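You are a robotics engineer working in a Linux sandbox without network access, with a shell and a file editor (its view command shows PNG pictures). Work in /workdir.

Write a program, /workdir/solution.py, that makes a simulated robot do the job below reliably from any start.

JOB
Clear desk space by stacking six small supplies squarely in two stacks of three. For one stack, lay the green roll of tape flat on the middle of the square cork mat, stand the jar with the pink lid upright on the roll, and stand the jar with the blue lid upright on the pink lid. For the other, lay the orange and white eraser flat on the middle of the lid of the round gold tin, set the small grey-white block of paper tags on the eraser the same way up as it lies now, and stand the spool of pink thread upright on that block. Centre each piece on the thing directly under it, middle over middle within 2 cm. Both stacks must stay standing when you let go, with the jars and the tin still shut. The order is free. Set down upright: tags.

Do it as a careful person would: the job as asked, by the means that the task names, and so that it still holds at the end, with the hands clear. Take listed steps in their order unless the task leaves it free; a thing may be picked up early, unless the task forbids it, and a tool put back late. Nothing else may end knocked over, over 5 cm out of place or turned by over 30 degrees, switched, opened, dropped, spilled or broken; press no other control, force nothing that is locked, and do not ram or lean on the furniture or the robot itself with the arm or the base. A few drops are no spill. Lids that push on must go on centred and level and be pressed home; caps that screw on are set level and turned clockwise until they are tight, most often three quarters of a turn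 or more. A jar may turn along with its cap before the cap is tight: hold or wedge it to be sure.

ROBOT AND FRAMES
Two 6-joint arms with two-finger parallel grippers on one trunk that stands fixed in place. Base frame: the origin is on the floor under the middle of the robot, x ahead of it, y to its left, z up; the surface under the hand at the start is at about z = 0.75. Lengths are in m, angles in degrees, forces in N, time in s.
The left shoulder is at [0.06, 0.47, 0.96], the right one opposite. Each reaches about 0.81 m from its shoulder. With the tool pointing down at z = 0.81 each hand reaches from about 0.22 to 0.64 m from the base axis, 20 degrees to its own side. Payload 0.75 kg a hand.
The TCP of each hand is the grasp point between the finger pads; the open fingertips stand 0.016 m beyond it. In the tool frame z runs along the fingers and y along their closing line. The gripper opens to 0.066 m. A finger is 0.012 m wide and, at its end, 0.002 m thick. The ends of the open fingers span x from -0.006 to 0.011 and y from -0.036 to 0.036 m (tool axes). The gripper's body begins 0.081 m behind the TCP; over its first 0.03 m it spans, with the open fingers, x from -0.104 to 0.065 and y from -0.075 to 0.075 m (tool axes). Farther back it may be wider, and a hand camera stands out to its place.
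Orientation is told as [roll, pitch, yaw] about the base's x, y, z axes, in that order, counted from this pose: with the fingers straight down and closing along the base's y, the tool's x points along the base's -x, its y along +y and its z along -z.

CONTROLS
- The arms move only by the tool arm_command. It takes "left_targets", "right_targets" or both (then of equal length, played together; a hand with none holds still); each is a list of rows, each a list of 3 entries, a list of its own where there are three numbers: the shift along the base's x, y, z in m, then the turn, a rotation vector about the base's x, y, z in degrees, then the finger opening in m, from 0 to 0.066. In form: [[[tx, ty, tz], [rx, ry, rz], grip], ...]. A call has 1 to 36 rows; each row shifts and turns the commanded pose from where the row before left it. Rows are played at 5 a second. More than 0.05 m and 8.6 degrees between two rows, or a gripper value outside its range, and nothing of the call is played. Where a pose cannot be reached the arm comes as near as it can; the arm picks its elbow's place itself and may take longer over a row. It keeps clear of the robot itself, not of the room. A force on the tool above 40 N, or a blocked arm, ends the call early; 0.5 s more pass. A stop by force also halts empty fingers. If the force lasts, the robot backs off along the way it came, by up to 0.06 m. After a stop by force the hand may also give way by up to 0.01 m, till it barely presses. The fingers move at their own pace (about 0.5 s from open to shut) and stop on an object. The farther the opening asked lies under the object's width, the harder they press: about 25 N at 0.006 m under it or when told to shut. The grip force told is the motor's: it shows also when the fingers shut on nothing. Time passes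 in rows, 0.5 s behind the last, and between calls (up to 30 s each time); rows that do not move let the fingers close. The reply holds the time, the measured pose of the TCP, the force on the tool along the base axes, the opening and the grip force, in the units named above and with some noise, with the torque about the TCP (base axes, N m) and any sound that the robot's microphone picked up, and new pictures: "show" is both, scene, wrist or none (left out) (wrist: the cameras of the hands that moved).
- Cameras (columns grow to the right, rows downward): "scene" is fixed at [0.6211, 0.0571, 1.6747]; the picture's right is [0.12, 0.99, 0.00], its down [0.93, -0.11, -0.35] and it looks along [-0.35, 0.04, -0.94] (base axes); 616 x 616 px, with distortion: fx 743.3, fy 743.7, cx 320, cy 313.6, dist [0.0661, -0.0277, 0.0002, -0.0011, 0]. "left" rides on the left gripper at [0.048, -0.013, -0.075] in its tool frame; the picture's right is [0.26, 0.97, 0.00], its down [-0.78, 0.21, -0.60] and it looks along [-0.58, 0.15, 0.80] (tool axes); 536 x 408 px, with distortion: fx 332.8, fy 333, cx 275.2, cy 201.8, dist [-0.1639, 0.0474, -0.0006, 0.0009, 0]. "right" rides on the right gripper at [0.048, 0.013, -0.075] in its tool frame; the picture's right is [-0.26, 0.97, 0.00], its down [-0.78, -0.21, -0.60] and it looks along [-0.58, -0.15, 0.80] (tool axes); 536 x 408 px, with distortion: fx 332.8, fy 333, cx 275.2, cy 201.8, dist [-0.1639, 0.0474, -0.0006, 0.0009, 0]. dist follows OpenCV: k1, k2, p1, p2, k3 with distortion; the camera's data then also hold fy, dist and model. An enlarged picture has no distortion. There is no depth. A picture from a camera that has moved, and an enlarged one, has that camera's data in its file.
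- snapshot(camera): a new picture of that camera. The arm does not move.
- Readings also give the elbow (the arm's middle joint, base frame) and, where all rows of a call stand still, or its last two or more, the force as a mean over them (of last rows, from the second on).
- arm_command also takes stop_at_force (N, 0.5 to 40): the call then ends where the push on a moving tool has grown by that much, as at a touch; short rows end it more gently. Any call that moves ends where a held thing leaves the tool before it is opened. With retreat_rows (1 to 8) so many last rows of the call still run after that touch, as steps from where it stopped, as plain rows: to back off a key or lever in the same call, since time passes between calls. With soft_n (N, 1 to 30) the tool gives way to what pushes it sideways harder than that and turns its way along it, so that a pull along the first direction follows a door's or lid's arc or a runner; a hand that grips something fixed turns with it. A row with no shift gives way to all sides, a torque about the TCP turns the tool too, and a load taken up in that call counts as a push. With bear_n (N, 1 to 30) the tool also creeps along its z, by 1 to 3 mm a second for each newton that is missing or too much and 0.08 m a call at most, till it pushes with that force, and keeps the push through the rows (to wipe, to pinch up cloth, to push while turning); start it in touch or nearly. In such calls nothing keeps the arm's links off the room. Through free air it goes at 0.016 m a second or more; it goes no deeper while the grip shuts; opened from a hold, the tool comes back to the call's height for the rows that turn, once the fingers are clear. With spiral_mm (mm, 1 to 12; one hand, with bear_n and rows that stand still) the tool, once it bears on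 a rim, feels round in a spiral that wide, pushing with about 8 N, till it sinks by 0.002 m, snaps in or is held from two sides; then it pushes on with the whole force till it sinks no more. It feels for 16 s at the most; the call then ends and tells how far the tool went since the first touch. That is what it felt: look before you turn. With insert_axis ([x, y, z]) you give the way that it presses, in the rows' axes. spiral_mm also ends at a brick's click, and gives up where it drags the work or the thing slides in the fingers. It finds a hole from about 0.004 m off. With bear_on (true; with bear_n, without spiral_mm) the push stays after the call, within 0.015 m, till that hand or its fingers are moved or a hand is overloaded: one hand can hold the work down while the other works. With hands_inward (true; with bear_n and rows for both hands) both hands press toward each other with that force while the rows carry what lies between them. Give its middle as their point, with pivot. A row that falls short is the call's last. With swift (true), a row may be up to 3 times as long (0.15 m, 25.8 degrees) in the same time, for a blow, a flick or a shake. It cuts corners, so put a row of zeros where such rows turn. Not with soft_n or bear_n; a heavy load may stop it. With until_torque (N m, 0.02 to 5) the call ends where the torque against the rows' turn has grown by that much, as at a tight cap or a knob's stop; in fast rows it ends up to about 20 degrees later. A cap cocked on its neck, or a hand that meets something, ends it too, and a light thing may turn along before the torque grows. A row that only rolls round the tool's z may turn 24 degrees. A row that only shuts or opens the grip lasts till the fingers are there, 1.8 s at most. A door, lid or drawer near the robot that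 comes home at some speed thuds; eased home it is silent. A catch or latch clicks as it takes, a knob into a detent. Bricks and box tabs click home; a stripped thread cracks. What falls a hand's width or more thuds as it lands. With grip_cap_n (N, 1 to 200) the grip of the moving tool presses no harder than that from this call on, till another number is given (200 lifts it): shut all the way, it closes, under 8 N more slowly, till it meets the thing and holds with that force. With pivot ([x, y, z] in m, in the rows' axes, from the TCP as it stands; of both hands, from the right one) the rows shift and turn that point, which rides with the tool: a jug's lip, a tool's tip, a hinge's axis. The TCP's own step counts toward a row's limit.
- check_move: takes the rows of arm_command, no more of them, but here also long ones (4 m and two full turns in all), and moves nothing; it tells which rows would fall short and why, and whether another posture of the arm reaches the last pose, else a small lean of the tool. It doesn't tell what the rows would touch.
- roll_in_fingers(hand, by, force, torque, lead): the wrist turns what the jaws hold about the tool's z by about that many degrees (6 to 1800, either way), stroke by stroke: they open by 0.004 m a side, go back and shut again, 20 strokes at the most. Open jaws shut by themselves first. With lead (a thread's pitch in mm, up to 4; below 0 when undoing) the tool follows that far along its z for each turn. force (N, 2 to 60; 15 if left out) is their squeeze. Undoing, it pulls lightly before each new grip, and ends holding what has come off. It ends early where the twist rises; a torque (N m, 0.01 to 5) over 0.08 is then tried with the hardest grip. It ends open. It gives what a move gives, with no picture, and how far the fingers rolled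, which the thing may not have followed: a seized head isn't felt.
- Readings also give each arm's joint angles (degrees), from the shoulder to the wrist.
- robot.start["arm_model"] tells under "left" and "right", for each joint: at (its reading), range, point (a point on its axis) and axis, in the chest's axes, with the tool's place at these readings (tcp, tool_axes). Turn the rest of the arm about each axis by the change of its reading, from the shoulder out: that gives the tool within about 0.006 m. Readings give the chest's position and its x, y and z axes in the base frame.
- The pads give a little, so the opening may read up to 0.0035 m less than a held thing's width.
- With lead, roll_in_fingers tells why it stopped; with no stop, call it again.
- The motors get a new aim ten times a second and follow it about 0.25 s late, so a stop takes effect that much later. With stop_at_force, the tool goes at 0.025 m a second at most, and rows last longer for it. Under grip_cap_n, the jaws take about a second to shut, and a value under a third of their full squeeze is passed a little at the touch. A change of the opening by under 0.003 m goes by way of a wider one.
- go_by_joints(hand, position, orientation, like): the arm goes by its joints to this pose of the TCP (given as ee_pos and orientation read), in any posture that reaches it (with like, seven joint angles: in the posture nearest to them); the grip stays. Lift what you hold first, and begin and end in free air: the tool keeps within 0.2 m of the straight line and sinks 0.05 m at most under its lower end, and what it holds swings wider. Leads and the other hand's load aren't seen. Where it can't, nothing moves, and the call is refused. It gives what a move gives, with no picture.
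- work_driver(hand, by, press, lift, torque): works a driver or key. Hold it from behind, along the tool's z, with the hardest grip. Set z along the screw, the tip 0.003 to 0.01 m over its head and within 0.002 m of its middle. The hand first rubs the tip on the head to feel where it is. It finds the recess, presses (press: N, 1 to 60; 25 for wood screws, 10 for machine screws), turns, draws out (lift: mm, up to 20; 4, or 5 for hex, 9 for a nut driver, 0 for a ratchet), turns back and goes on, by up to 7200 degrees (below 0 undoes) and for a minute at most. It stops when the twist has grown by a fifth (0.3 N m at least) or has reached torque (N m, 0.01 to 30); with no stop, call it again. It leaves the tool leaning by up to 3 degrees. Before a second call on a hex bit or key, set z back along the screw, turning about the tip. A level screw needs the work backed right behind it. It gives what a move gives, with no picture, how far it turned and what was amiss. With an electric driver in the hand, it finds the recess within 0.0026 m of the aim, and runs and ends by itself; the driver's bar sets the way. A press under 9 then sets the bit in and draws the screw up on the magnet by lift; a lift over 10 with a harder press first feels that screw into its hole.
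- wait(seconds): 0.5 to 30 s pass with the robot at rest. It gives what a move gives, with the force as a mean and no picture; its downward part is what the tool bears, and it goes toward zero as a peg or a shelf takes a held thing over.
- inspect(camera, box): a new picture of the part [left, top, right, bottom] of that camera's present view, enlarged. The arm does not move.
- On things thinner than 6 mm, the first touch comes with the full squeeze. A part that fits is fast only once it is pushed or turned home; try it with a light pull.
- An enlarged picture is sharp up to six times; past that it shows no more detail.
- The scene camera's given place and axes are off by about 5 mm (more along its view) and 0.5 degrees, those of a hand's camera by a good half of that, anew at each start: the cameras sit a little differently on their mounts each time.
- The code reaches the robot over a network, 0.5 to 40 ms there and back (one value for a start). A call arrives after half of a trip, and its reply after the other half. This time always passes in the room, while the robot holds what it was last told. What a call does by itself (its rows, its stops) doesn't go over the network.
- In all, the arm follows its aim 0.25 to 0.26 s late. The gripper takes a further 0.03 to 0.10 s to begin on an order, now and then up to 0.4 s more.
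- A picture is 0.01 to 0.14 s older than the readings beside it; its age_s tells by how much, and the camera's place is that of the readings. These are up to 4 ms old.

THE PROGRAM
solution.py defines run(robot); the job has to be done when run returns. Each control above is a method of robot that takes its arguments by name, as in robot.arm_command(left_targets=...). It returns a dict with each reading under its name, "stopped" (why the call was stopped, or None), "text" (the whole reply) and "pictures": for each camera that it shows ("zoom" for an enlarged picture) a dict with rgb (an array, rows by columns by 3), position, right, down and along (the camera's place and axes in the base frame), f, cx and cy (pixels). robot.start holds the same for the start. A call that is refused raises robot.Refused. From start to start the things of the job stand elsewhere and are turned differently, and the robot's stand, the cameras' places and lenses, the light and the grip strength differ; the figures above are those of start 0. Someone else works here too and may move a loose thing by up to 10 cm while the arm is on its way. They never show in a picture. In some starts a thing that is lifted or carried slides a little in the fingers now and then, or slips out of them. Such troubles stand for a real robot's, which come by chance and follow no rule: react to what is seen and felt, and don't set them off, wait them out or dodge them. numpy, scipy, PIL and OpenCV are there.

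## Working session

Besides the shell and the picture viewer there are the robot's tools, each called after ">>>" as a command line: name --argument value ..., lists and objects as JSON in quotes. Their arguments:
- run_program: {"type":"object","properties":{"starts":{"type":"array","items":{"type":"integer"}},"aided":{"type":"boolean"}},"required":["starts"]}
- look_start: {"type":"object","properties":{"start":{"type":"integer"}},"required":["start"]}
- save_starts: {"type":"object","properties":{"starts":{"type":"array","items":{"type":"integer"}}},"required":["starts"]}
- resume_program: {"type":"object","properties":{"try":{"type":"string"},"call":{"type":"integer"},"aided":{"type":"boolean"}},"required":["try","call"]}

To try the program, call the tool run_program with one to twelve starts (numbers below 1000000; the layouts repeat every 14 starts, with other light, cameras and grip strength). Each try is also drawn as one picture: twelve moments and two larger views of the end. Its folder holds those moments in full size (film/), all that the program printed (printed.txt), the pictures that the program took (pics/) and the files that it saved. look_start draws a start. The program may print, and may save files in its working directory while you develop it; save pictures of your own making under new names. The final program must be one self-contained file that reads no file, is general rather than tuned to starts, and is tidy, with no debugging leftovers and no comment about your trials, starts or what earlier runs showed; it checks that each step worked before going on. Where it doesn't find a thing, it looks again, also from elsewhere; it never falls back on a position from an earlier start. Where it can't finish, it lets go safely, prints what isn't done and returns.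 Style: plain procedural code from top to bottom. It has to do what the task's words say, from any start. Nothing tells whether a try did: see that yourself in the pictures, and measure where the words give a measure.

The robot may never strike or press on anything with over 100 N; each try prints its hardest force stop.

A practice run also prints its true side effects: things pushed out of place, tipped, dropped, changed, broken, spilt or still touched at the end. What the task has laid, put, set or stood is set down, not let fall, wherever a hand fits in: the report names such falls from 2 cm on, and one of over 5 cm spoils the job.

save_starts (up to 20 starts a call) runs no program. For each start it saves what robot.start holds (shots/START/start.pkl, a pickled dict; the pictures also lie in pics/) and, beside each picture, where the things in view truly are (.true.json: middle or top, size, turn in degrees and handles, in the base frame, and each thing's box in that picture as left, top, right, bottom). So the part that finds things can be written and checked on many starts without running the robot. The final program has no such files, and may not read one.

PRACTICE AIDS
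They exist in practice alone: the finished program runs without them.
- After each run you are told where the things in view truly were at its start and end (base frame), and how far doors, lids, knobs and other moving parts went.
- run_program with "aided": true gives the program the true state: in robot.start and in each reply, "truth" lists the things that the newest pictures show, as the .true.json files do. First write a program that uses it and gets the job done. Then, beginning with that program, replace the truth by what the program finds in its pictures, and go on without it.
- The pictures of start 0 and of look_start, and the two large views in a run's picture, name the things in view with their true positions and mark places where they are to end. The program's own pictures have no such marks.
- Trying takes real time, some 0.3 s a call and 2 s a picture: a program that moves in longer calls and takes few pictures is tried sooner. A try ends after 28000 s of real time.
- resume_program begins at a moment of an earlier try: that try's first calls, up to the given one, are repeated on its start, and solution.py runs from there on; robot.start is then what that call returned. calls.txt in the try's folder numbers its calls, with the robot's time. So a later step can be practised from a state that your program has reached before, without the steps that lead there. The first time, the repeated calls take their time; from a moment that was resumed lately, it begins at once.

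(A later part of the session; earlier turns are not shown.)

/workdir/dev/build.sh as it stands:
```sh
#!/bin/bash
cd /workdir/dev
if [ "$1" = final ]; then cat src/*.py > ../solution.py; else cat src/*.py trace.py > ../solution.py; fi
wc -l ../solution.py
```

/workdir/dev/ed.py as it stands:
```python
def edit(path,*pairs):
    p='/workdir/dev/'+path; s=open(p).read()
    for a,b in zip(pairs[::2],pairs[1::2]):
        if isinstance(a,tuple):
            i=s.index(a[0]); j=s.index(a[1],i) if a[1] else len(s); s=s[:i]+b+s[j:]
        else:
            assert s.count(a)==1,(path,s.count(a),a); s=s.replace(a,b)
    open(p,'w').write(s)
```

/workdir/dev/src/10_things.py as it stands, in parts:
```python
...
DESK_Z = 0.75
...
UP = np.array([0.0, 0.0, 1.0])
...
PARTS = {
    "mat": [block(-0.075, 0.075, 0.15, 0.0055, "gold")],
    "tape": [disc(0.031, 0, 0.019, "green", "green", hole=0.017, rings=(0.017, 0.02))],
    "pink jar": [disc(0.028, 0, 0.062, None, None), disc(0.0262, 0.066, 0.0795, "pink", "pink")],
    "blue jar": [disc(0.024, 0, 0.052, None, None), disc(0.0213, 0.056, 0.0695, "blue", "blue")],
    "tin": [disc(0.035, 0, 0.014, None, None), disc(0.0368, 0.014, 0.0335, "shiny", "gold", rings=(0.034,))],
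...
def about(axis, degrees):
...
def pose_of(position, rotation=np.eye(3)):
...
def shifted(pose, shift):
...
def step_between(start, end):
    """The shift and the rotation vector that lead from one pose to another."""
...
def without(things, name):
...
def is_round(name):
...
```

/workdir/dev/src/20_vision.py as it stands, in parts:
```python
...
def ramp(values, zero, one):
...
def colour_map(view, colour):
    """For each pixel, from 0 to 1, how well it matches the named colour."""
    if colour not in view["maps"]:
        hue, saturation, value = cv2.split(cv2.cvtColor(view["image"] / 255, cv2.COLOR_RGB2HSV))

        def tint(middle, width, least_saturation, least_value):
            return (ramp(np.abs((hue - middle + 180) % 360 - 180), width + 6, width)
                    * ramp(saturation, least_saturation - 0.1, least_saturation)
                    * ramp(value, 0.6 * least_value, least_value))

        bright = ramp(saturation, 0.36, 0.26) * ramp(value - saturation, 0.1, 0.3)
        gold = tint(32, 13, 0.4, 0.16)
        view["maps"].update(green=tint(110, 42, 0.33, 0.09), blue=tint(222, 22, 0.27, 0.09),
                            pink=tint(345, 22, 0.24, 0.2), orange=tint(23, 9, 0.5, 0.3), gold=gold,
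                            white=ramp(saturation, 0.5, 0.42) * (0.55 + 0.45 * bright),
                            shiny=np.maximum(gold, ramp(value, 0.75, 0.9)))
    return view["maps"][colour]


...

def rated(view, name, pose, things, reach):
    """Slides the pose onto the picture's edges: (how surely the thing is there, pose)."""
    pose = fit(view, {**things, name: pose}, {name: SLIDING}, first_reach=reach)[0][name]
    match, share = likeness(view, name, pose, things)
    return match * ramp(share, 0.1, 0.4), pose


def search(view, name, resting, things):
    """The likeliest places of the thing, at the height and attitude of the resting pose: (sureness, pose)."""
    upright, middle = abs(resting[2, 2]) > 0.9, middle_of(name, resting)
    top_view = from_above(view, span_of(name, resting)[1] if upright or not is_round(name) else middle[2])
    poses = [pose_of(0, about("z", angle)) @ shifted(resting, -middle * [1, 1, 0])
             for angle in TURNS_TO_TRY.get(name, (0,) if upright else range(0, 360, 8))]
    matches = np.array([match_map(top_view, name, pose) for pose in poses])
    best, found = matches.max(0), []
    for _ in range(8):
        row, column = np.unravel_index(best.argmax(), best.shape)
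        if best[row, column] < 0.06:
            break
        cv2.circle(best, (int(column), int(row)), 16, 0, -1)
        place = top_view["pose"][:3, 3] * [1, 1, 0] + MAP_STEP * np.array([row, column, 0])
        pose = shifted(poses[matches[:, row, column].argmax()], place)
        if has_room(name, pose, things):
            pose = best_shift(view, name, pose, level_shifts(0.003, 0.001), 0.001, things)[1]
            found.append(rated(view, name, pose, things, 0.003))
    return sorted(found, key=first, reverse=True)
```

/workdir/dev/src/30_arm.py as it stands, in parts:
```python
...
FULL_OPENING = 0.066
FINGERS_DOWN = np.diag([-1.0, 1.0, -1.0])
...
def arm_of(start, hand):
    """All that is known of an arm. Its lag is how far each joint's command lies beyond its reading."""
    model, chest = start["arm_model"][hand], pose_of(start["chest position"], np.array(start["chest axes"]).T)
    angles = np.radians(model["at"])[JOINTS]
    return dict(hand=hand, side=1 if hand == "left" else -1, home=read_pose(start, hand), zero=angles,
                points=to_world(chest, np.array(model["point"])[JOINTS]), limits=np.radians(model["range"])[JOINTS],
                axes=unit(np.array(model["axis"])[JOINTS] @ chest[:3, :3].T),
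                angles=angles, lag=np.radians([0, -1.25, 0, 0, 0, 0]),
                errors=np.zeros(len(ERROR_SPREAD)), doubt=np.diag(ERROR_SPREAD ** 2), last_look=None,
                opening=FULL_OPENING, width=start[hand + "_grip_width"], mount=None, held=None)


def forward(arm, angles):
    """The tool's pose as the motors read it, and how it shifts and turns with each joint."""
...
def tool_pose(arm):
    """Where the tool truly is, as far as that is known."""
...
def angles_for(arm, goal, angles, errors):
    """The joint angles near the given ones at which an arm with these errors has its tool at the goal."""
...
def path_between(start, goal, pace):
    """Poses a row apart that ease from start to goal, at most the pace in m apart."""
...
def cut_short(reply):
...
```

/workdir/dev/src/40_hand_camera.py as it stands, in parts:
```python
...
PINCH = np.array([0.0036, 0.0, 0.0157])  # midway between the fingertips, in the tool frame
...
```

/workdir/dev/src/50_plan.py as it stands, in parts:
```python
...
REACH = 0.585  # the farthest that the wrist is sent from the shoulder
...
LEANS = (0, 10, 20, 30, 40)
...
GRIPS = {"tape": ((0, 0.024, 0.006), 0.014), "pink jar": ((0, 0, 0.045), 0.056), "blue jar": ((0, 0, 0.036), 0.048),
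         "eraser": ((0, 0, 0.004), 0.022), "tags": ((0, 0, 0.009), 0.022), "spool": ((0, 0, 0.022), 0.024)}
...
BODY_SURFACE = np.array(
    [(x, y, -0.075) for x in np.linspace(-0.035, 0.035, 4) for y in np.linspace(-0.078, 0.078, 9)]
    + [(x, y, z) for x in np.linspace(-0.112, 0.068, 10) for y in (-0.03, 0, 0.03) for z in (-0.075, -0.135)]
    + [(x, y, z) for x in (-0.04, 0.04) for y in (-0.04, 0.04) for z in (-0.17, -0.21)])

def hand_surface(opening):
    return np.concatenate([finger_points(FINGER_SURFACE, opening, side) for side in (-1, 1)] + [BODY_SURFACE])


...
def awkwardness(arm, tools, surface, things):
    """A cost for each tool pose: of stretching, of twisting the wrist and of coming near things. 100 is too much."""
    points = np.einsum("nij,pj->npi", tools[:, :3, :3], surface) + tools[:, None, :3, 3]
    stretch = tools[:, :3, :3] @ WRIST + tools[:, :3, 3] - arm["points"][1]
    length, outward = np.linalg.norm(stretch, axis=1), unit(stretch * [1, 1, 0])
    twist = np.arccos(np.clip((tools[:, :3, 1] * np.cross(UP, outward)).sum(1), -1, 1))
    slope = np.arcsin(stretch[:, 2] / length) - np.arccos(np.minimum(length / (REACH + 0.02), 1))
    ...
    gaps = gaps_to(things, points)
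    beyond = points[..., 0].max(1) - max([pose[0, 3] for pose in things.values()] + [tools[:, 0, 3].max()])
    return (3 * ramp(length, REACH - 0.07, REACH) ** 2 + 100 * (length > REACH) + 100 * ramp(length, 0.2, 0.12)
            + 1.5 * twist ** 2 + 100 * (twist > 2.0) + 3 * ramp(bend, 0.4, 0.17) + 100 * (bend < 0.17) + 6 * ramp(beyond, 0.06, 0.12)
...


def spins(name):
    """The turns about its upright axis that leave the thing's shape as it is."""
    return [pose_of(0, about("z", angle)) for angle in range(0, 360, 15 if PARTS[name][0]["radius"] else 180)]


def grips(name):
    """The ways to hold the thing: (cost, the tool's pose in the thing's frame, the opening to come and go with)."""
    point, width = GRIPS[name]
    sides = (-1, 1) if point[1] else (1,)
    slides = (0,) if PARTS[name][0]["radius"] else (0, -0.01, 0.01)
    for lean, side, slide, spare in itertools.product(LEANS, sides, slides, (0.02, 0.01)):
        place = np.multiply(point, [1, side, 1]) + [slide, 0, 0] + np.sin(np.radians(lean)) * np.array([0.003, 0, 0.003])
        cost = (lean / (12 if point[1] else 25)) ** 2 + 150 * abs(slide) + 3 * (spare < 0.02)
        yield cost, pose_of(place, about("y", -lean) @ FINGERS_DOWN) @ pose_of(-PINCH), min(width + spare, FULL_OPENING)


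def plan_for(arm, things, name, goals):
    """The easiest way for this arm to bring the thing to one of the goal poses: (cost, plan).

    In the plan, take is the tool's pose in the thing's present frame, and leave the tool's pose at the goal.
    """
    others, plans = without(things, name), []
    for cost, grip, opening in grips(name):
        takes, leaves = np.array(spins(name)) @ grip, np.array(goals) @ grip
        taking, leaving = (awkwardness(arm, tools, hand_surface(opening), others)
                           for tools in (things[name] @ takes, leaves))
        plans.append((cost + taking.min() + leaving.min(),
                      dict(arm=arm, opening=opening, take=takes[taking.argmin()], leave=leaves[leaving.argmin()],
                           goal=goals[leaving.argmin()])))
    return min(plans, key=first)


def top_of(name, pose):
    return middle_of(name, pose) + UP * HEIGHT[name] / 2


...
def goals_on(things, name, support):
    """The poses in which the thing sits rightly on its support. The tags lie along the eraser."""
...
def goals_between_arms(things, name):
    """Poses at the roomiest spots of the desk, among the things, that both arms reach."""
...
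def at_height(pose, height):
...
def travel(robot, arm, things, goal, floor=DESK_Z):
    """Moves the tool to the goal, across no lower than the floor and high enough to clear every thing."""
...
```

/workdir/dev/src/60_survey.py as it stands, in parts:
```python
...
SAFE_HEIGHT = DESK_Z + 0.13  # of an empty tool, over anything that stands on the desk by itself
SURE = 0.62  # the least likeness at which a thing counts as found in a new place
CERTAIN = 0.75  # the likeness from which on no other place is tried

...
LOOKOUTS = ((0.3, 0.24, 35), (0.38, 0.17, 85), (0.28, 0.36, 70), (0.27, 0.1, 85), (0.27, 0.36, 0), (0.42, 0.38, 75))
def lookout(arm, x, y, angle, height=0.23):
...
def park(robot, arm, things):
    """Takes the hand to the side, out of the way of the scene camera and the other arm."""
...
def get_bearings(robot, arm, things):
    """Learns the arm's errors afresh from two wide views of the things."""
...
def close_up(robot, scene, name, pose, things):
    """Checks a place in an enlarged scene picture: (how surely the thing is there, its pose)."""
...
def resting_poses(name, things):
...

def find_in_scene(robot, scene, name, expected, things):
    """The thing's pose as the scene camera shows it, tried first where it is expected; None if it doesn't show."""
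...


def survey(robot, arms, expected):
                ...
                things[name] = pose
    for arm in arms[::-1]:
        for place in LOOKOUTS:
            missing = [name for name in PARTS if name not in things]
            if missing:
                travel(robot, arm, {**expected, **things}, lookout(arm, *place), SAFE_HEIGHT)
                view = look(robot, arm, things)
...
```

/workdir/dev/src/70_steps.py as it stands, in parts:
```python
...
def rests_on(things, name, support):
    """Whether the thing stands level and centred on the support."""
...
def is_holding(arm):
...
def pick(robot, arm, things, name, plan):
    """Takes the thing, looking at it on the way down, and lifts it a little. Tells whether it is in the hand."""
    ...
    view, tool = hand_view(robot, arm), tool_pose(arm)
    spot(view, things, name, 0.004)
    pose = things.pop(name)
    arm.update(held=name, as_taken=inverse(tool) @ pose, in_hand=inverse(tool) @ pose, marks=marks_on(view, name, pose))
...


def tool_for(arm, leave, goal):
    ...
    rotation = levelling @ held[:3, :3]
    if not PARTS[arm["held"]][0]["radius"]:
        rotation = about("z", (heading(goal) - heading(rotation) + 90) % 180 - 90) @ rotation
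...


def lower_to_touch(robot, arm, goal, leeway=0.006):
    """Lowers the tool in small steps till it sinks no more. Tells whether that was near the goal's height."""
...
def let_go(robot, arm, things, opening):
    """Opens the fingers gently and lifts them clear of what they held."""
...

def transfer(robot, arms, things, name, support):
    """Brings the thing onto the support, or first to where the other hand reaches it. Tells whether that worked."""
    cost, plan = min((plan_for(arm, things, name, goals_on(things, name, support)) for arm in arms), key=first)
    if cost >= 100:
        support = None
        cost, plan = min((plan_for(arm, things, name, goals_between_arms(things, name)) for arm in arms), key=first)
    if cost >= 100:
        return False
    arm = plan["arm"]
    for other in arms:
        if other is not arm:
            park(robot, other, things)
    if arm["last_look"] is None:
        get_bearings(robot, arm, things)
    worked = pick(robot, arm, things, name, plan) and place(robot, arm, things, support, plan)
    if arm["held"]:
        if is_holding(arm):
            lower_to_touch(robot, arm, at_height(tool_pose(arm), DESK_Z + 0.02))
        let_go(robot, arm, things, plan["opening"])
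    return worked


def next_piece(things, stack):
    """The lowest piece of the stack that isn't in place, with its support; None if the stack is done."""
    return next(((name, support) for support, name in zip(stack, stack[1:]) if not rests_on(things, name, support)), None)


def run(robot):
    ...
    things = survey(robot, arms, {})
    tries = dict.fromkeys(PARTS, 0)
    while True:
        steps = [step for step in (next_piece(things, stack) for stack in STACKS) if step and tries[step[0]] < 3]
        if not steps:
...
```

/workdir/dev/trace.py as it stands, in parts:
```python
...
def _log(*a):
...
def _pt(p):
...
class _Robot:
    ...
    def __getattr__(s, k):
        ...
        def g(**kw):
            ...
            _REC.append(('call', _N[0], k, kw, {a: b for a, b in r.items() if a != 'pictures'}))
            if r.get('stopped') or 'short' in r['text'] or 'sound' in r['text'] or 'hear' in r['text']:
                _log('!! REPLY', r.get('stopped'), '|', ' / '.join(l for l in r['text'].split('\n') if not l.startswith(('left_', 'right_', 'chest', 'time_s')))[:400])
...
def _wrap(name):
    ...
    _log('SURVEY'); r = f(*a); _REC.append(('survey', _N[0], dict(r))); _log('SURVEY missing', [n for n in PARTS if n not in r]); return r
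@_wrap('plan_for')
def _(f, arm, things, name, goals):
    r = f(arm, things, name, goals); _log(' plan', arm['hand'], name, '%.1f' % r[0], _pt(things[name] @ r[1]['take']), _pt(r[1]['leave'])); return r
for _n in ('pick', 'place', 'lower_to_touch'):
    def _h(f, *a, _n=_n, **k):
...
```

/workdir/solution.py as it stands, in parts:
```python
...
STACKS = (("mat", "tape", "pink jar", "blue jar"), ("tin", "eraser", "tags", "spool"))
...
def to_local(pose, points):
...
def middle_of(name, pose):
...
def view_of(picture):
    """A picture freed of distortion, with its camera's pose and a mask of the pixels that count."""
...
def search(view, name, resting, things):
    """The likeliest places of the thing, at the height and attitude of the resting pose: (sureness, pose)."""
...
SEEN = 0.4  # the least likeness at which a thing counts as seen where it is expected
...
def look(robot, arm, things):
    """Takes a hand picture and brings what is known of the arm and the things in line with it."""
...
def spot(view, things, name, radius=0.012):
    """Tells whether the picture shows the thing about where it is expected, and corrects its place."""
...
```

View /workdir/dev/a.png

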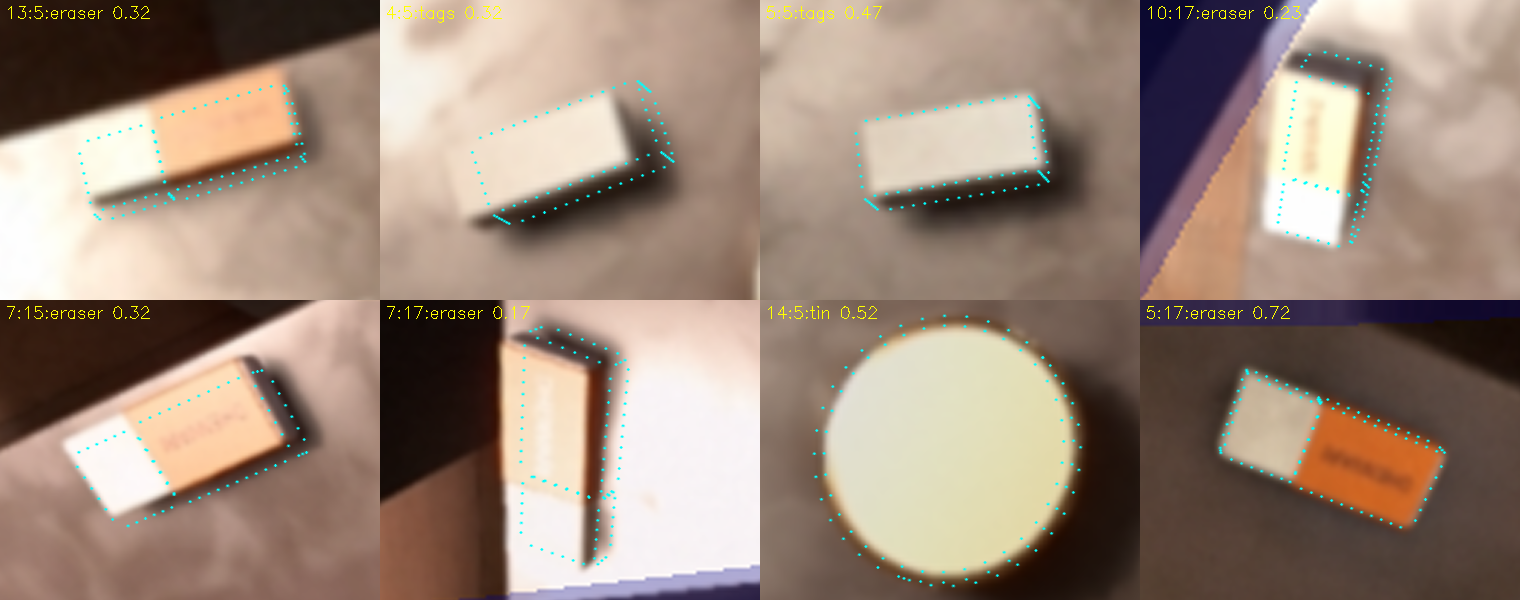

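```bash
cd /workdir/dev; cat > e1.py <<'E'
from ed import edit
edit('src/20_vision.py',
('        def tint(','        bright = '),
'''        def tint(middle, width, least_saturation, least_value):
            return (ramp(np.abs((hue - middle + 180) % 360 - 180) - 20 * glare, width + 6, width)
                    * ramp(saturation * (1 + 1.6 * glare), least_saturation - 0.1, least_saturation)
                    * ramp(value, 0.6 * least_value, least_value))

''',
'''cv2.COLOR_RGB2HSV))
''','''cv2.COLOR_RGB2HSV))
        glare = ramp(value, 0.88, 0.97)
''',
'green=tint(110, 42, 0.33, 0.09)','green=tint(110, 42, 0.25, 0.09)',
'def rated(view, name, pose, things, reach):','def rated(view, name, pose, things, reach, share_needed=0.4):',
'ramp(share, 0.1, 0.4)','ramp(share, share_needed - 0.3, share_needed)',
'found.append(rated(view, name, pose, things, 0.003))','found.append(rated(view, name, pose, things, 0.003, 0.7))')

edit('src/50_plan.py',
'''    slides = (0,) if PARTS[name][0]["radius"] else (0, -0.01, 0.01)
''','''    slides = (0,) if is_round(name) else (0, -0.01, 0.01)
    rooms = ((0.02, 0), (0.01, 0)) + (() if is_round(name) else ((0.044, 0.015), (0.044, -0.015)))
''',
('    for lean, side, slide, spare in','def top_of'),
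'''    for lean, side, slide, (spare, aside) in itertools.product(LEANS, sides, slides, rooms):
        place = np.multiply(point, [1, side, 1]) + [slide, aside, 0] + np.sin(np.radians(lean)) * np.array([0.003, 0, 0.003])
        cost = (lean / (12 if point[1] else 25)) ** 2 + 150 * abs(slide) + 3 * (spare < 0.02) + 400 * abs(aside)
        yield cost, pose_of(place, about("y", -lean) @ FINGERS_DOWN) @ pose_of(-PINCH), min(width + spare, FULL_OPENING)


def plans_for(arm, things, name, goals):
    """The ways for this arm to bring the thing to one of the goal poses: (cost, plan).

    In a plan, take is the tool's pose in the thing's present frame, and leave the tool's pose at the goal.
    """
    others = without(things, name)
    for cost, grip, opening in grips(name):
        takes, leaves = np.array(spins(name)) @ grip, np.array(goals) @ shifted(grip, [0, GRIPS[name][0][1] * np.sign(grip[1, 3]) - grip[1, 3], 0])
        taking, leaving = (awkwardness(arm, tools, hand_surface(opening), others)
                           for tools in (things[name] @ takes, leaves))
        for i, j in itertools.product(np.argsort(taking)[:5], np.argsort(leaving)[:3]):
            yield cost + taking[i] + leaving[j], dict(arm=arm, opening=opening, take=takes[i], leave=leaves[j], goal=goals[j])


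def reaches(robot, arm, tool):
    """Asks the robot whether the arm can come down to this pose, with a little room toward its body."""
    angles = arm["angles"]
    command, rows = forward(arm, angles + arm["lag"])[0], []
    stops = [tool_pose(arm), shifted(tool, UP * 0.1), shifted(tool, UP * 0.03), tool, shifted(tool, [-0.005, 0, 0])]
    for start, goal in zip(stops, stops[1:]):
        for pose in path_between(start, goal, 0.1):
            angles = angles_for(arm, pose, angles, arm["errors"])
        previous, command = command, forward(arm, angles)[0]
        step = step_between(previous, command)
        rows.append([step[:3].tolist(), np.degrees(step[3:]).tolist(), arm["opening"]])
    return not cut_short(robot.check_move(**{arm["hand"] + "_targets": rows}))


def choose_plan(robot, arms, things, name, goals):
    """The easiest plan that an arm can carry out; None if there is none."""
    answers = {}
    for cost, plan in sorted((each for arm in arms for each in plans_for(arm, things, name, goals)), key=first):
        if cost >= 100 or len(answers) > 60:
            break
        for tool in (things[name] @ plan["take"], plan["leave"]):
            key = (plan["arm"]["hand"], *tool.round(3).flat)
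            if key not in answers:
                answers[key] = reaches(robot, plan["arm"], tool)
            if not answers[key]:
                break
        else:
            return plan
    return None


''',
'15 if PARTS[name][0]["radius"] else 180','15 if is_round(name) else 180',
('    return (3 * ramp(length','def spins'),
'''    rear = np.einsum("nj,pj->np", tools[:, 0, :3], REAR_CORNERS).min(1) + tools[:, 0, 3]
    failed = sum(ramp(np.linalg.norm((tools - tool) * [1, 1, 1, 10], axis=(1, 2)), 0.8, 0.2) for tool in arm["failures"])
    return (3 * ramp(length, REACH - 0.07, REACH) ** 2 + 100 * (length > REACH) + 100 * ramp(length, 0.2, 0.12)
            + 1.5 * twist ** 2 + 100 * (twist > 2.0) + 3 * ramp(bend, 0.4, 0.17) + 100 * (bend < 0.17)
            + 6 * ramp(beyond, 0.06, 0.12) + 8 * ramp(rear, 0.2, 0.17) + 5 * failed
            + (2 * ramp(gaps, 0.02, 0) + 20 * ramp(gaps, 0.005, -0.003)).sum(0)
            + 100 * ramp(points[:, -len(BODY_SURFACE):, 2].min(1), DESK_Z + 0.008, DESK_Z))


''',
'''

def hand_surface''','''
REAR_CORNERS = np.array([(0.022, 0.053, -0.09), (0.022, -0.053, -0.09), (0.022, 0, -0.14)])  # nearest the trunk


def hand_surface''')
edit('src/30_arm.py','mount=None, held=None)','mount=None, held=None, failures=[])')
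E
python3 e1.py; grep -n "REAR_CORNERS =" -B4 -A3 src/50_plan.py
```

```text
14-    [(x, y, -0.075) for x in np.linspace(-0.035, 0.035, 4) for y in np.linspace(-0.078, 0.078, 9)]
15-    + [(x, y, z) for x in np.linspace(-0.112, 0.068, 10) for y in (-0.03, 0, 0.03) for z in (-0.075, -0.135)]
16-    + [(x, y, z) for x in (-0.04, 0.04) for y in (-0.04, 0.04) for z in (-0.17, -0.21)])
17-
18:REAR_CORNERS = np.array([(0.022, 0.053, -0.09), (0.022, -0.053, -0.09), (0.022, 0, -0.14)])  # nearest the trunk
19-
20-
21-def hand_surface(opening):
```

```bash
cd /workdir/dev; cat > e1.py <<'E'
from ed import edit
edit('src/50_plan.py',
('def grips','def reaches'),
'''def grips(name):
    """The ways to hold the thing: (cost, the tool's pose in the thing's frame, how far aside it takes, its opening)."""
    point, width = GRIPS[name]
    sides = (-1, 1) if point[1] else (1,)
    slides = (0,) if is_round(name) else (0, -0.01, 0.01)
    rooms = [(0.02, 0), (0.01, 0)] + ([] if is_round(name) else [(0.044, 0.015), (0.044, -0.015)])
    for lean, side, slide, (spare, aside) in itertools.product(LEANS, sides, slides, rooms):
        place = np.multiply(point, [1, side, 1]) + [slide, 0, 0] + np.sin(np.radians(lean)) * np.array([0.003, 0, 0.003])
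        cost = (lean / (12 if point[1] else 25)) ** 2 + 150 * abs(slide) + 3 * (spare < 0.02) + 400 * abs(aside)
        grip = pose_of(place, about("y", -lean) @ FINGERS_DOWN) @ pose_of(-PINCH)
        yield cost, grip, aside, min(width + spare, FULL_OPENING)


def plans_for(arm, things, name, goals):
    """The ways for this arm to bring the thing to one of the goal poses: (cost, plan).

    In a plan, take is the tool's pose in the thing's present frame, and leave the tool's pose at the goal.
    """
    others = without(things, name)
    for cost, grip, aside, opening in grips(name):
        takes, leaves = np.array(spins(name)) @ shifted(grip, [0, aside, 0]), np.array(goals) @ grip
        taking, leaving = (awkwardness(arm, tools, hand_surface(opening), others)
                           for tools in (things[name] @ takes, leaves))
        for i, j in itertools.product(np.argsort(taking)[:5], np.argsort(leaving)[:3]):
            plan = dict(arm=arm, opening=opening, take=takes[i], leave=leaves[j], goal=goals[j])
            yield cost + taking[i] + leaving[j], plan


''')
edit('src/60_survey.py',
'CERTAIN = 0.75','CERTAIN = 0.8',
('def find_in_scene',None),
'''def plausible(pose, expected):
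    """From 0.6 to 1: things start within the hands' reach, and get only a little way from where they were."""
    if expected is None:
        return 0.6 + 0.4 * ramp(np.hypot(*pose[:2, 3]), 0.68, 0.6)
    return 0.6 + 0.4 * ramp(np.hypot(*(pose - expected)[:2, 3]), 0.35, 0.15)


def candidates(view, name, expected, things):
    """The places at which the picture may show the thing, the likeliest first: (sureness, pose)."""
    return sorted(((sureness * plausible(pose, expected), pose) for resting in resting_poses(name, things)
                   for sureness, pose in search(view, name, resting, things)), key=first, reverse=True)


def find_in_scene(robot, scene, name, expected, things):
    """The best place at which the scene camera shows the thing: (sureness, pose)."""
    best = (0.0, None)
    for chance, pose in candidates(scene, name, expected, things)[:5]:
        if chance > 0.25 and best[0] < CERTAIN:
            sureness, pose = close_up(robot, scene, name, pose, things)
            best = max(best, (sureness * plausible(pose, expected), pose), key=first)
    return best


def scan_scene(robot, expected):
    """The things that the scene camera shows, each sought first where it is expected."""
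    scene, things, doubtful = view_of(robot.snapshot(camera="scene")["pictures"]["scene"]), {}, {}
    for stack in STACKS:
        for name, above in zip(stack[::-1], (None,) + stack[::-1]):
            if name != stack[0] and above in things and rests_on({**expected, **things}, above, name):
                things[name] = shifted(expected[name], (things[above] - expected[above])[:3, 3])
            elif name in expected:
                doubtful[name] = close_up(robot, scene, name, expected[name], things)
                if doubtful[name][0] > SURE:
                    things[name] = doubtful[name][1]
    for name in PARTS:
        if name not in things:
            sureness, pose = doubtful.get(name, (0.0, None))
            sureness, pose = max((sureness + SURE - SEEN, pose),
                                 find_in_scene(robot, scene, name, expected.get(name), things), key=first)
            if sureness > SURE:
                things[name] = pose
    return things


def survey(robot, arms, expected):
    """Finds the things with the scene camera, and with the hand cameras those that it doesn't show."""
    for arm in arms:
        park(robot, arm, expected)
    things = scan_scene(robot, expected)
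    for arm in arms[::-1]:
        for place in LOOKOUTS:
            missing = [name for name in PARTS if name not in things]
            if missing:
                travel(robot, arm, {**expected, **things}, lookout(arm, *place), SAFE_HEIGHT)
                view = look(robot, arm, things)
                for name in missing:
                    found = candidates(view, name, expected.get(name), things)
                    if found and found[0][0] > SURE:
                        things[name] = found[0][1]
        park(robot, arm, things)
    return things

''')
edit('src/70_steps.py',
'''    spot(view, things, name, 0.004)
''','''    if not GRIPS[name][0][1]:
        things[name] = shifted(things[name], -to_local(tool, middle_of(name, things[name]))[1] * tool[:3, 1] * [1, 1, 0])
    spot(view, things, name, 0.004)
''',
'not PARTS[arm["held"]][0]["radius"]','not is_round(arm["held"])',
('def transfer','def next_piece'),
'''def transfer(robot, arms, things, name, support):
    """Brings the thing onto the support, or first to where the other hand reaches it. Tells whether that worked."""
    plan = choose_plan(robot, arms, things, name, goals_on(things, name, support))
    if plan is None:
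        support, plan = None, choose_plan(robot, arms, things, name, goals_between_arms(things, name))
    if plan is None:
        return False
    arm, origin = plan["arm"], things[name]
    for other in arms:
        if other is not arm:
            park(robot, other, things)
    taken = pick(robot, arm, things, name, plan)
    if taken and place(robot, arm, things, support, plan):
        return True
    arm["failures"].append(plan["leave"] if taken else origin @ plan["take"])
    if arm["held"] and is_holding(arm):
        place(robot, arm, things, None, dict(plan, goal=origin, leave=origin @ plan["take"]))
    if arm["held"] and is_holding(arm):
        lower_to_touch(robot, arm, at_height(tool_pose(arm), DESK_Z + 0.02))
    if arm["held"]:
        let_go(robot, arm, things, plan["opening"])
    return False


''',
'''    tries = dict.fromkeys(PARTS, 0)
''','''    for arm in arms[::-1]:
        get_bearings(robot, arm, things)
        park(robot, arm, things)
    tries = dict.fromkeys(PARTS, 0)
''','tries[step[0]] < 3','tries[step[0]] < 5')
edit('trace.py',
("@_wrap('plan_for')","for _n in"),
'''@_wrap('choose_plan')
def _(f, robot, arms, things, name, goals):
    r = f(robot, arms, things, name, goals)
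    _log(' plan', name, *([r['arm']['hand'], _pt(things[name] @ r['take']), _pt(r['leave']), r['opening']] if r else ['NONE'])); return r
''',
"if r.get('stopped') or 'short' in r['text'] or","if r.get('stopped') or ('short' in r['text'] and k != 'check_move') or")
E
python3 e1.py; ./build.sh; python3 -m pyflakes ../solution.py 2>/dev/null | head
```

```text
1300 ../solution.py
```

>>> run_program --starts '[4,5,7,12,13,15,16,17,18,19]' --aided true

```text
start 4: the program ran to its end; ended at 324 s after 227 calls; force stops 0; side effects: none; picture: runs/009_start4/film.png
truly, at the start (base frame, m): insulating tape middle [0.401, 0.268, 0.759], turned 149.0 degrees; cork drying mat top [0.488, 0.125, 0.755], turned -90.0 degrees; pearl bead jar middle [0.507, -0.025, 0.788], turned -90.0 degrees; bugle bead jar middle [0.407, -0.025, 0.783], turned -90.0 degrees; pearl bead jar lid middle [0.507, -0.025, 0.823], turned -90.0 degrees; eraser middle [0.397, -0.14, 0.756], turned -90.0 degrees; candle tin lid middle [0.477, -0.175, 0.774], turned -90.0 degrees; price tag pad middle [0.405, -0.259, 0.762], turned -90.0 degrees; thread spool middle [0.321, -0.059, 0.771], turned -70.0 degrees; bugle bead jar lid middle [0.407, -0.025, 0.813], turned -90.0 degrees; cork drying mat middle [0.488, 0.125, 0.753], turned -90.0 degrees; ring light middle [0.641, 0.114, 0.955], turned -90.0 degrees; gold candle tin middle [0.477, -0.175, 0.765], turned -90.0 degrees; ring light key middle [0.617, 0.12, 0.772], slid to -0.0 (shut 0.0, open 0.002); wide glue brush middle [0.615, -0.068, 0.756], turned -86.0 degrees
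truly, at the end (base frame, m): insulating tape middle [0.489, 0.125, 0.765], turned 132.0 degrees; pearl bead jar middle [0.485, 0.128, 0.813], turned -86.0 degrees; bugle bead jar middle [0.486, 0.125, 0.888], turned -80.0 degrees; pearl bead jar lid middle [0.485, 0.128, 0.848], turned -86.0 degrees; eraser middle [0.478, -0.174, 0.79], turned -118.0 degrees; candle tin lid middle [0.477, -0.175, 0.774], turned -90.0 degrees; price tag pad middle [0.479, -0.175, 0.808], turned -118.0 degrees; thread spool middle [0.478, -0.176, 0.841], turned -71.0 degrees
truly, parts that move: ring light key slides from 0 (shut) to 2 (open) mm: -0 at the start, -0 to -0 on the way, -0 at the end
The stack on the mat stands.
The stack on the tin stands.
calls 227 cpu 84

start 5: the program ran to its end; ended at 450 s after 326 calls; force stops 0; side effects: none; picture: runs/009_start5/film.png
truly, at the start (base frame, m): insulating tape middle [0.322, 0.262, 0.759], turned 167.0 degrees; cork drying mat top [0.488, 0.125, 0.755], turned -90.0 degrees; pearl bead jar middle [0.507, -0.025, 0.788], turned -90.0 degrees; bugle bead jar middle [0.407, -0.025, 0.783], turned -90.0 degrees; pearl bead jar lid middle [0.507, -0.025, 0.823], turned -90.0 degrees; eraser middle [0.301, -0.188, 0.756], turned -90.0 degrees; candle tin lid middle [0.477, -0.175, 0.774], turned -90.0 degrees; price tag pad middle [0.4, -0.269, 0.762], turned -90.0 degrees; thread spool middle [0.291, -0.016, 0.771], turned -57.0 degrees; bugle bead jar lid middle [0.407, -0.025, 0.813], turned -90.0 degrees; gold candle tin middle [0.477, -0.175, 0.765], turned -90.0 degrees; cork drying mat middle [0.488, 0.125, 0.753], turned -90.0 degrees; ring light middle [0.641, 0.114, 0.955], turned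 -90.0 degrees; ring light key middle [0.617, 0.12, 0.772], slid to -0.0 (shut 0.0, open 0.002)
truly, at the end (base frame, m): insulating tape middle [0.487, 0.124, 0.765], turned 131.0 degrees; pearl bead jar middle [0.487, 0.125, 0.813], turned -87.0 degrees; bugle bead jar middle [0.486, 0.125, 0.888], turned -75.0 degrees; pearl bead jar lid middle [0.487, 0.125, 0.848], turned -87.0 degrees; eraser middle [0.477, -0.172, 0.791], turned -120.0 degrees; candle tin lid middle [0.473, -0.174, 0.775], turned -89.0 degrees; price tag pad middle [0.477, -0.173, 0.809], turned -121.0 degrees; thread spool middle [0.479, -0.172, 0.843], turned -88.0 degrees
truly, parts that move: ring light key slides from 0 (shut) to 2 (open) mm: -0 at the start, -0 to -0 on the way, -0 at the end
failed tape at call 64
failed tags at call 247
The stack on the mat stands.
The stack on the tin stands.
calls 326 cpu 116

start 7: the program ran to its end; ended at 1145 s after 435 calls; force stops 0; side effects: thread spool tipped; thread spool was dropped, not set down; picture: runs/009_start7/film.png
truly, at the start (base frame, m): insulating tape middle [0.266, 0.306, 0.759], turned 124.0 degrees; cork drying mat top [0.408, 0.246, 0.755], turned 90.0 degrees; pearl bead jar middle [0.458, 0.075, 0.788], turned -90.0 degrees; bugle bead jar middle [0.358, 0.075, 0.783], turned -90.0 degrees; pearl bead jar lid middle [0.458, 0.075, 0.823], turned -90.0 degrees; eraser middle [0.237, 0.093, 0.756], turned -90.0 degrees; candle tin lid middle [0.427, -0.075, 0.774], turned -90.0 degrees; price tag pad middle [0.342, -0.228, 0.762], turned -90.0 degrees; thread spool middle [0.281, 0.207, 0.771], turned 71.0 degrees; ring light middle [0.591, 0.214, 0.955], turned -90.0 degrees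; bugle bead jar lid middle [0.358, 0.075, 0.813], turned -90.0 degrees; cork drying mat middle [0.408, 0.246, 0.753], turned 90.0 degrees; gold candle tin middle [0.427, -0.075, 0.765], turned -90.0 degrees; ring light key middle [0.567, 0.22, 0.772], slid to -0.0 (shut 0.0, open 0.002); wide glue brush middle [0.565, 0.032, 0.756], turned -86.0 degrees; brush water cup middle [0.705, 0.212, 0.793], turned -90.0 degrees
truly, at the end (base frame, m): insulating tape middle [0.411, 0.243, 0.765], turned 123.0 degrees; cork drying mat top [0.408, 0.246, 0.755], turned 90.0 degrees; pearl bead jar middle [0.412, 0.241, 0.813], turned -74.0 degrees; bugle bead jar middle [0.412, 0.24, 0.888], turned -74.0 degrees; pearl bead jar lid middle [0.412, 0.241, 0.848], turned -74.0 degrees; eraser middle [0.417, -0.067, 0.79], turned -120.0 degrees; candle tin lid middle [0.415, -0.068, 0.774], turned -91.0 degrees; price tag pad middle [0.423, -0.06, 0.808], turned -114.0 degrees; thread spool middle [0.327, -0.23, 0.764], turned -30.0 degrees; bugle bead jar lid middle [0.412, 0.24, 0.918], turned -74.0 degrees; cork drying mat middle [0.408, 0.246, 0.753], turned 90.0 degrees
truly, parts that move: ring light key slides from 0 (shut) to 2 (open) mm: -0 at the start, -0 to -0 on the way, -0 at the end; desk fan vanes turns from 0 (shut) to 180 (open) degrees: 0 at the start, 0 to 0 on the way, 0 at the end
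failed tags at call 260
The stack on the mat stands.
Not done: the eraser is not on the tin.
calls 435 cpu 559

start 12: the program ran to its end; ended at 330 s after 220 calls; force stops 0; side effects: none; picture: runs/009_start12/film.png
truly, at the start (base frame, m): insulating tape middle [0.245, 0.146, 0.759], turned -90.0 degrees; cork drying mat top [0.438, 0.125, 0.755], turned -90.0 degrees; pearl bead jar middle [0.457, -0.025, 0.788], turned -90.0 degrees; bugle bead jar middle [0.357, -0.025, 0.783], turned -90.0 degrees; pearl bead jar lid middle [0.457, -0.025, 0.823], turned -90.0 degrees; eraser middle [0.346, -0.106, 0.756], turned -90.0 degrees; candle tin lid middle [0.427, -0.175, 0.774], turned -90.0 degrees; price tag pad middle [0.299, -0.209, 0.762], turned -90.0 degrees; thread spool middle [0.263, 0.007, 0.771], turned -102.0 degrees; bugle bead jar lid middle [0.357, -0.025, 0.813], turned -90.0 degrees; ring light middle [0.591, 0.114, 0.955], turned -90.0 degrees; cork drying mat middle [0.438, 0.125, 0.753], turned -90.0 degrees; ring light key middle [0.567, 0.12, 0.772], slid to -0.0 (shut 0.0, open 0.002); gold candle tin middle [0.427, -0.175, 0.765], turned -90.0 degrees; wide glue brush middle [0.565, -0.068, 0.756], turned -86.0 degrees; brush water cup middle [0.705, 0.112, 0.793], turned -90.0 degrees
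truly, at the end (base frame, m): insulating tape middle [0.439, 0.124, 0.765], turned -143.0 degrees; pearl bead jar middle [0.439, 0.125, 0.813], turned -56.0 degrees; bugle bead jar middle [0.439, 0.126, 0.888], turned -78.0 degrees; pearl bead jar lid middle [0.439, 0.125, 0.848], turned -56.0 degrees; eraser middle [0.43, -0.175, 0.79], turned -120.0 degrees; candle tin lid middle [0.428, -0.175, 0.774], turned -90.0 degrees; price tag pad middle [0.429, -0.177, 0.808], turned -120.0 degrees; thread spool middle [0.43, -0.177, 0.841], turned -133.0 degrees; long dinner candle middle [0.576, -0.445, 0.761], turned 180.0 degrees
truly, parts that move: ring light key slides from 0 (shut) to 2 (open) mm: -0 at the start, -0 to -0 on the way, -0 at the end
The stack on the mat stands.
The stack on the tin stands.
calls 220 cpu 85

start 13: the program ran to its end; ended at 481 s after 421 calls; force stops 0; side effects: none; picture: runs/009_start13/film.png
truly, at the start (base frame, m): insulating tape middle [0.404, 0.348, 0.759], turned 127.0 degrees; cork drying mat top [0.538, 0.175, 0.755], turned -90.0 degrees; pearl bead jar middle [0.557, 0.025, 0.788], turned -90.0 degrees; bugle bead jar middle [0.457, 0.025, 0.783], turned -90.0 degrees; pearl bead jar lid middle [0.557, 0.025, 0.823], turned -90.0 degrees; eraser middle [0.338, -0.139, 0.756], turned -90.0 degrees; candle tin lid middle [0.528, -0.125, 0.774], turned -90.0 degrees; price tag pad middle [0.415, -0.123, 0.762], turned -90.0 degrees; thread spool middle [0.428, 0.163, 0.771], turned -3.0 degrees; bugle bead jar lid middle [0.457, 0.025, 0.813], turned -90.0 degrees; gold candle tin middle [0.528, -0.125, 0.765], turned -90.0 degrees; ring light middle [0.691, 0.164, 0.955], turned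 -90.0 degrees; cork drying mat middle [0.538, 0.175, 0.753], turned -90.0 degrees; wide glue brush middle [0.665, -0.018, 0.756], turned -86.0 degrees; ring light key middle [0.667, 0.17, 0.772], slid to -0.0 (shut 0.0, open 0.002)
truly, at the end (base frame, m): insulating tape middle [0.541, 0.173, 0.765], turned 109.0 degrees; pearl bead jar middle [0.542, 0.173, 0.813], turned -75.0 degrees; bugle bead jar middle [0.543, 0.171, 0.888], turned -75.0 degrees; pearl bead jar lid middle [0.542, 0.173, 0.848], turned -75.0 degrees; eraser middle [0.526, -0.124, 0.79], turned -120.0 degrees; candle tin lid middle [0.527, -0.125, 0.774], turned -90.0 degrees; price tag pad middle [0.527, -0.124, 0.808], turned -120.0 degrees; thread spool middle [0.431, 0.0, 0.771], turned -69.0 degrees
truly, parts that move: ring light key slides from 0 (shut) to 2 (open) mm: -0 at the start, -0 to -0 on the way, -0 at the end
The stack on the mat stands.
Not done: the spool is not on the tags.
calls 421 cpu 118

start 15: the program ran to its end; ended at 779 s after 476 calls; force stops 0; side effects: bugle jar tipped; picture: runs/009_start15/film.png
truly, at the start (base frame, m): insulating tape middle [0.287, 0.394, 0.759], turned -140.0 degrees; cork drying mat top [0.438, 0.225, 0.755], turned -90.0 degrees; pearl bead jar middle [0.457, 0.075, 0.788], turned -90.0 degrees; bugle bead jar middle [0.357, 0.075, 0.783], turned -90.0 degrees; pearl bead jar lid middle [0.457, 0.075, 0.823], turned -90.0 degrees; eraser middle [0.251, -0.08, 0.756], turned -90.0 degrees; candle tin lid middle [0.428, -0.075, 0.774], turned -90.0 degrees; price tag pad middle [0.322, -0.107, 0.762], turned -90.0 degrees; thread spool middle [0.29, 0.226, 0.771], turned 124.0 degrees;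 ring light middle [0.591, 0.214, 0.955], turned -90.0 degrees; bugle bead jar lid middle [0.357, 0.075, 0.813], turned -90.0 degrees; gold candle tin middle [0.428, -0.075, 0.765], turned -90.0 degrees; ring light key middle [0.567, 0.22, 0.772], slid to -0.0 (shut 0.0, open 0.002); cork drying mat middle [0.438, 0.225, 0.753], turned -90.0 degrees; wide glue brush middle [0.565, 0.032, 0.756], turned -86.0 degrees; brush water cup middle [0.705, 0.212, 0.793], turned -90.0 degrees
truly, at the end (base frame, m): insulating tape middle [0.44, 0.223, 0.765], turned -176.0 degrees; pearl bead jar middle [0.441, 0.222, 0.813], turned -60.0 degrees; bugle bead jar middle [0.364, 0.08, 0.774], turned 137.0 degrees; pearl bead jar lid middle [0.441, 0.222, 0.848], turned -60.0 degrees; eraser middle [0.43, -0.074, 0.79], turned -116.0 degrees; candle tin lid middle [0.428, -0.075, 0.774], turned -90.0 degrees; price tag pad middle [0.43, -0.073, 0.808], turned -116.0 degrees; thread spool middle [0.431, -0.075, 0.841], turned 165.0 degrees; cork drying mat middle [0.438, 0.225, 0.753], turned -90.0 degrees; ring light middle [0.591, 0.214, 0.955], turned -90.0 degrees
truly, parts that move: ring light key slides from 0 (shut) to 2 (open) mm: -0 at the start, -0 to -0 on the way, -0 at the end; desk fan vanes turns from 0 (shut) to 180 (open) degrees: 0 at the start, 0 to 0 on the way, 0 at the end
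failed blue jar at call 101
failed tags at call 304
Not done: the blue jar is not on the pink jar.
The stack on the tin stands.
calls 476 cpu 139

start 16: the program ran to its end; ended at 331 s after 235 calls; force stops 0; side effects: none; picture: runs/009_start16/film.png
truly, at the start (base frame, m): insulating tape middle [0.316, 0.166, 0.759], turned 178.0 degrees; cork drying mat top [0.438, 0.175, 0.755], turned -90.0 degrees; pearl bead jar middle [0.458, 0.025, 0.788], turned -90.0 degrees; bugle bead jar middle [0.358, 0.025, 0.783], turned -90.0 degrees; pearl bead jar lid middle [0.458, 0.025, 0.823], turned -90.0 degrees; eraser middle [0.236, 0.005, 0.756], turned -90.0 degrees; candle tin lid middle [0.427, -0.125, 0.774], turned -90.0 degrees; price tag pad middle [0.306, -0.238, 0.762], turned -90.0 degrees; thread spool middle [0.301, 0.018, 0.771], turned -35.0 degrees; bugle bead jar lid middle [0.358, 0.025, 0.813], turned -90.0 degrees; ring light middle [0.591, 0.164, 0.955], turned -90.0 degrees; cork drying mat middle [0.438, 0.175, 0.753], turned -90.0 degrees; gold candle tin middle [0.427, -0.125, 0.765], turned -90.0 degrees; ring light key middle [0.567, 0.17, 0.772], slid to -0.0 (shut 0.0, open 0.002); wide glue brush middle [0.565, -0.018, 0.756], turned -86.0 degrees; bead bowl middle [0.68, 0.04, 0.773], turned -90.0 degrees
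truly, at the end (base frame, m): insulating tape middle [0.44, 0.173, 0.765], turned -180.0 degrees; pearl bead jar middle [0.441, 0.171, 0.813], turned -61.0 degrees; bugle bead jar middle [0.44, 0.171, 0.888], turned -105.0 degrees; pearl bead jar lid middle [0.441, 0.171, 0.848], turned -61.0 degrees; eraser middle [0.428, -0.125, 0.79], turned -135.0 degrees; candle tin lid middle [0.428, -0.125, 0.774], turned -90.0 degrees; price tag pad middle [0.428, -0.125, 0.808], turned -134.0 degrees; thread spool middle [0.429, -0.125, 0.841], turned -36.0 degrees; bugle bead jar lid middle [0.44, 0.171, 0.918], turned -105.0 degrees; long dinner candle middle [0.576, -0.395, 0.761], turned 180.0 degrees
truly, parts that move: ring light key slides from 0 (shut) to 2 (open) mm: -0 at the start, -0 to -0 on the way, -0 at the end
The stack on the mat stands.
The stack on the tin stands.
calls 235 cpu 88

start 17: the program ran to its end; ended at 349 s after 236 calls; force stops 0; side effects: none; picture: runs/009_start17/film.png
truly, at the start (base frame, m): insulating tape middle [0.346, 0.395, 0.759], turned -50.0 degrees; cork drying mat top [0.438, 0.225, 0.755], turned -90.0 degrees; pearl bead jar middle [0.458, 0.075, 0.788], turned -90.0 degrees; bugle bead jar middle [0.358, 0.075, 0.783], turned -90.0 degrees; pearl bead jar lid middle [0.458, 0.075, 0.823], turned -90.0 degrees; eraser middle [0.362, -0.073, 0.756], turned -90.0 degrees; candle tin lid middle [0.427, -0.075, 0.774], turned -90.0 degrees; price tag pad middle [0.287, 0.019, 0.762], turned -90.0 degrees; thread spool middle [0.27, 0.08, 0.771], turned 81.0 degrees; bugle bead jar lid middle [0.358, 0.075, 0.813], turned -90.0 degrees; gold candle tin middle [0.427, -0.075, 0.765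], turned -90.0 degrees; ring light middle [0.591, 0.214, 0.955], turned -90.0 degrees; cork drying mat middle [0.438, 0.225, 0.753], turned -90.0 degrees; wide glue brush middle [0.565, 0.032, 0.756], turned -86.0 degrees; ring light key middle [0.567, 0.22, 0.772], slid to -0.0 (shut 0.0, open 0.002); bead bowl middle [0.68, 0.09, 0.773], turned -90.0 degrees
truly, at the end (base frame, m): insulating tape middle [0.441, 0.224, 0.765], turned -79.0 degrees; pearl bead jar middle [0.44, 0.223, 0.813], turned -46.0 degrees; bugle bead jar middle [0.44, 0.223, 0.888], turned -90.0 degrees; pearl bead jar lid middle [0.44, 0.223, 0.848], turned -46.0 degrees; eraser middle [0.428, -0.076, 0.79], turned -60.0 degrees; candle tin lid middle [0.427, -0.074, 0.774], turned -90.0 degrees; price tag pad middle [0.429, -0.076, 0.808], turned -61.0 degrees; thread spool middle [0.43, -0.075, 0.841], turned 52.0 degrees; bugle bead jar lid middle [0.44, 0.223, 0.918], turned -90.0 degrees
truly, parts that move: ring light key slides from 0 (shut) to 2 (open) mm: -0 at the start, -0 to -0 on the way, -0 at the end
failed tags at call 153
The stack on the mat stands.
The stack on the tin stands.
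calls 236 cpu 88

start 18: the program ran to its end; ended at 315 s after 212 calls; force stops 0; side effects: none; picture: runs/009_start18/film.png
truly, at the start (base frame, m): insulating tape middle [0.401, 0.268, 0.759], turned 149.0 degrees; cork drying mat top [0.488, 0.125, 0.755], turned -90.0 degrees; pearl bead jar middle [0.507, -0.025, 0.788], turned -90.0 degrees; bugle bead jar middle [0.407, -0.025, 0.783], turned -90.0 degrees; pearl bead jar lid middle [0.507, -0.025, 0.823], turned -90.0 degrees; eraser middle [0.397, -0.14, 0.756], turned -90.0 degrees; candle tin lid middle [0.477, -0.175, 0.774], turned -90.0 degrees; price tag pad middle [0.405, -0.259, 0.762], turned -90.0 degrees; thread spool middle [0.321, -0.059, 0.771], turned -70.0 degrees; bugle bead jar lid middle [0.407, -0.025, 0.813], turned -90.0 degrees; cork drying mat middle [0.488, 0.125, 0.753], turned -90.0 degrees; ring light middle [0.641, 0.114, 0.955], turned -90.0 degrees; gold candle tin middle [0.477, -0.175, 0.765], turned -90.0 degrees; ring light key middle [0.617, 0.12, 0.772], slid to -0.0 (shut 0.0, open 0.002); wide glue brush middle [0.615, -0.068, 0.756], turned -86.0 degrees
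truly, at the end (base frame, m): insulating tape middle [0.489, 0.126, 0.765], turned 133.0 degrees; pearl bead jar middle [0.49, 0.124, 0.813], turned -90.0 degrees; bugle bead jar middle [0.489, 0.123, 0.888], turned -74.0 degrees; pearl bead jar lid middle [0.49, 0.124, 0.848], turned -90.0 degrees; eraser middle [0.481, -0.174, 0.79], turned -120.0 degrees; candle tin lid middle [0.478, -0.175, 0.774], turned -90.0 degrees; price tag pad middle [0.481, -0.174, 0.808], turned -119.0 degrees; thread spool middle [0.482, -0.173, 0.841], turned -71.0 degrees
truly, parts that move: ring light key slides from 0 (shut) to 2 (open) mm: -0 at the start, -0 to -0 on the way, -0 at the end
The stack on the mat stands.
The stack on the tin stands.
calls 212 cpu 87

start 19: the program ran to its end; ended at 331 s after 220 calls; force stops 0; side effects: none; picture: runs/009_start19/film.png
truly, at the start (base frame, m): insulating tape middle [0.322, 0.262, 0.759], turned 167.0 degrees; cork drying mat top [0.488, 0.125, 0.755], turned -90.0 degrees; pearl bead jar middle [0.507, -0.025, 0.788], turned -90.0 degrees; bugle bead jar middle [0.407, -0.025, 0.783], turned -90.0 degrees; pearl bead jar lid middle [0.507, -0.025, 0.823], turned -90.0 degrees; eraser middle [0.301, -0.188, 0.756], turned -90.0 degrees; candle tin lid middle [0.478, -0.175, 0.774], turned -90.0 degrees; price tag pad middle [0.4, -0.269, 0.762], turned -90.0 degrees; thread spool middle [0.291, -0.016, 0.771], turned -57.0 degrees; bugle bead jar lid middle [0.407, -0.025, 0.813], turned -90.0 degrees; gold candle tin middle [0.478, -0.175, 0.765], turned -90.0 degrees; wide glue brush middle [0.615, -0.068, 0.756], turned -86.0 degrees; cork drying mat middle [0.488, 0.125, 0.753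], turned -90.0 degrees; ring light middle [0.641, 0.114, 0.955], turned -90.0 degrees; long dinner candle middle [0.626, -0.445, 0.761], turned -180.0 degrees; ring light key middle [0.617, 0.12, 0.772], slid to -0.0 (shut 0.0, open 0.002)
truly, at the end (base frame, m): insulating tape middle [0.488, 0.125, 0.765], turned 145.0 degrees; pearl bead jar middle [0.488, 0.122, 0.813], turned -85.0 degrees; bugle bead jar middle [0.486, 0.123, 0.888], turned -72.0 degrees; pearl bead jar lid middle [0.488, 0.122, 0.848], turned -85.0 degrees; eraser middle [0.479, -0.175, 0.79], turned -119.0 degrees; candle tin lid middle [0.477, -0.175, 0.774], turned -90.0 degrees; price tag pad middle [0.479, -0.174, 0.808], turned -119.0 degrees; thread spool middle [0.479, -0.174, 0.841], turned -57.0 degrees
truly, parts that move: ring light key slides from 0 (shut) to 2 (open) mm: -0 at the start, -0 to -0 on the way, -0 at the end
The stack on the mat stands.
The stack on the tin stands.
calls 220 cpu 88
```

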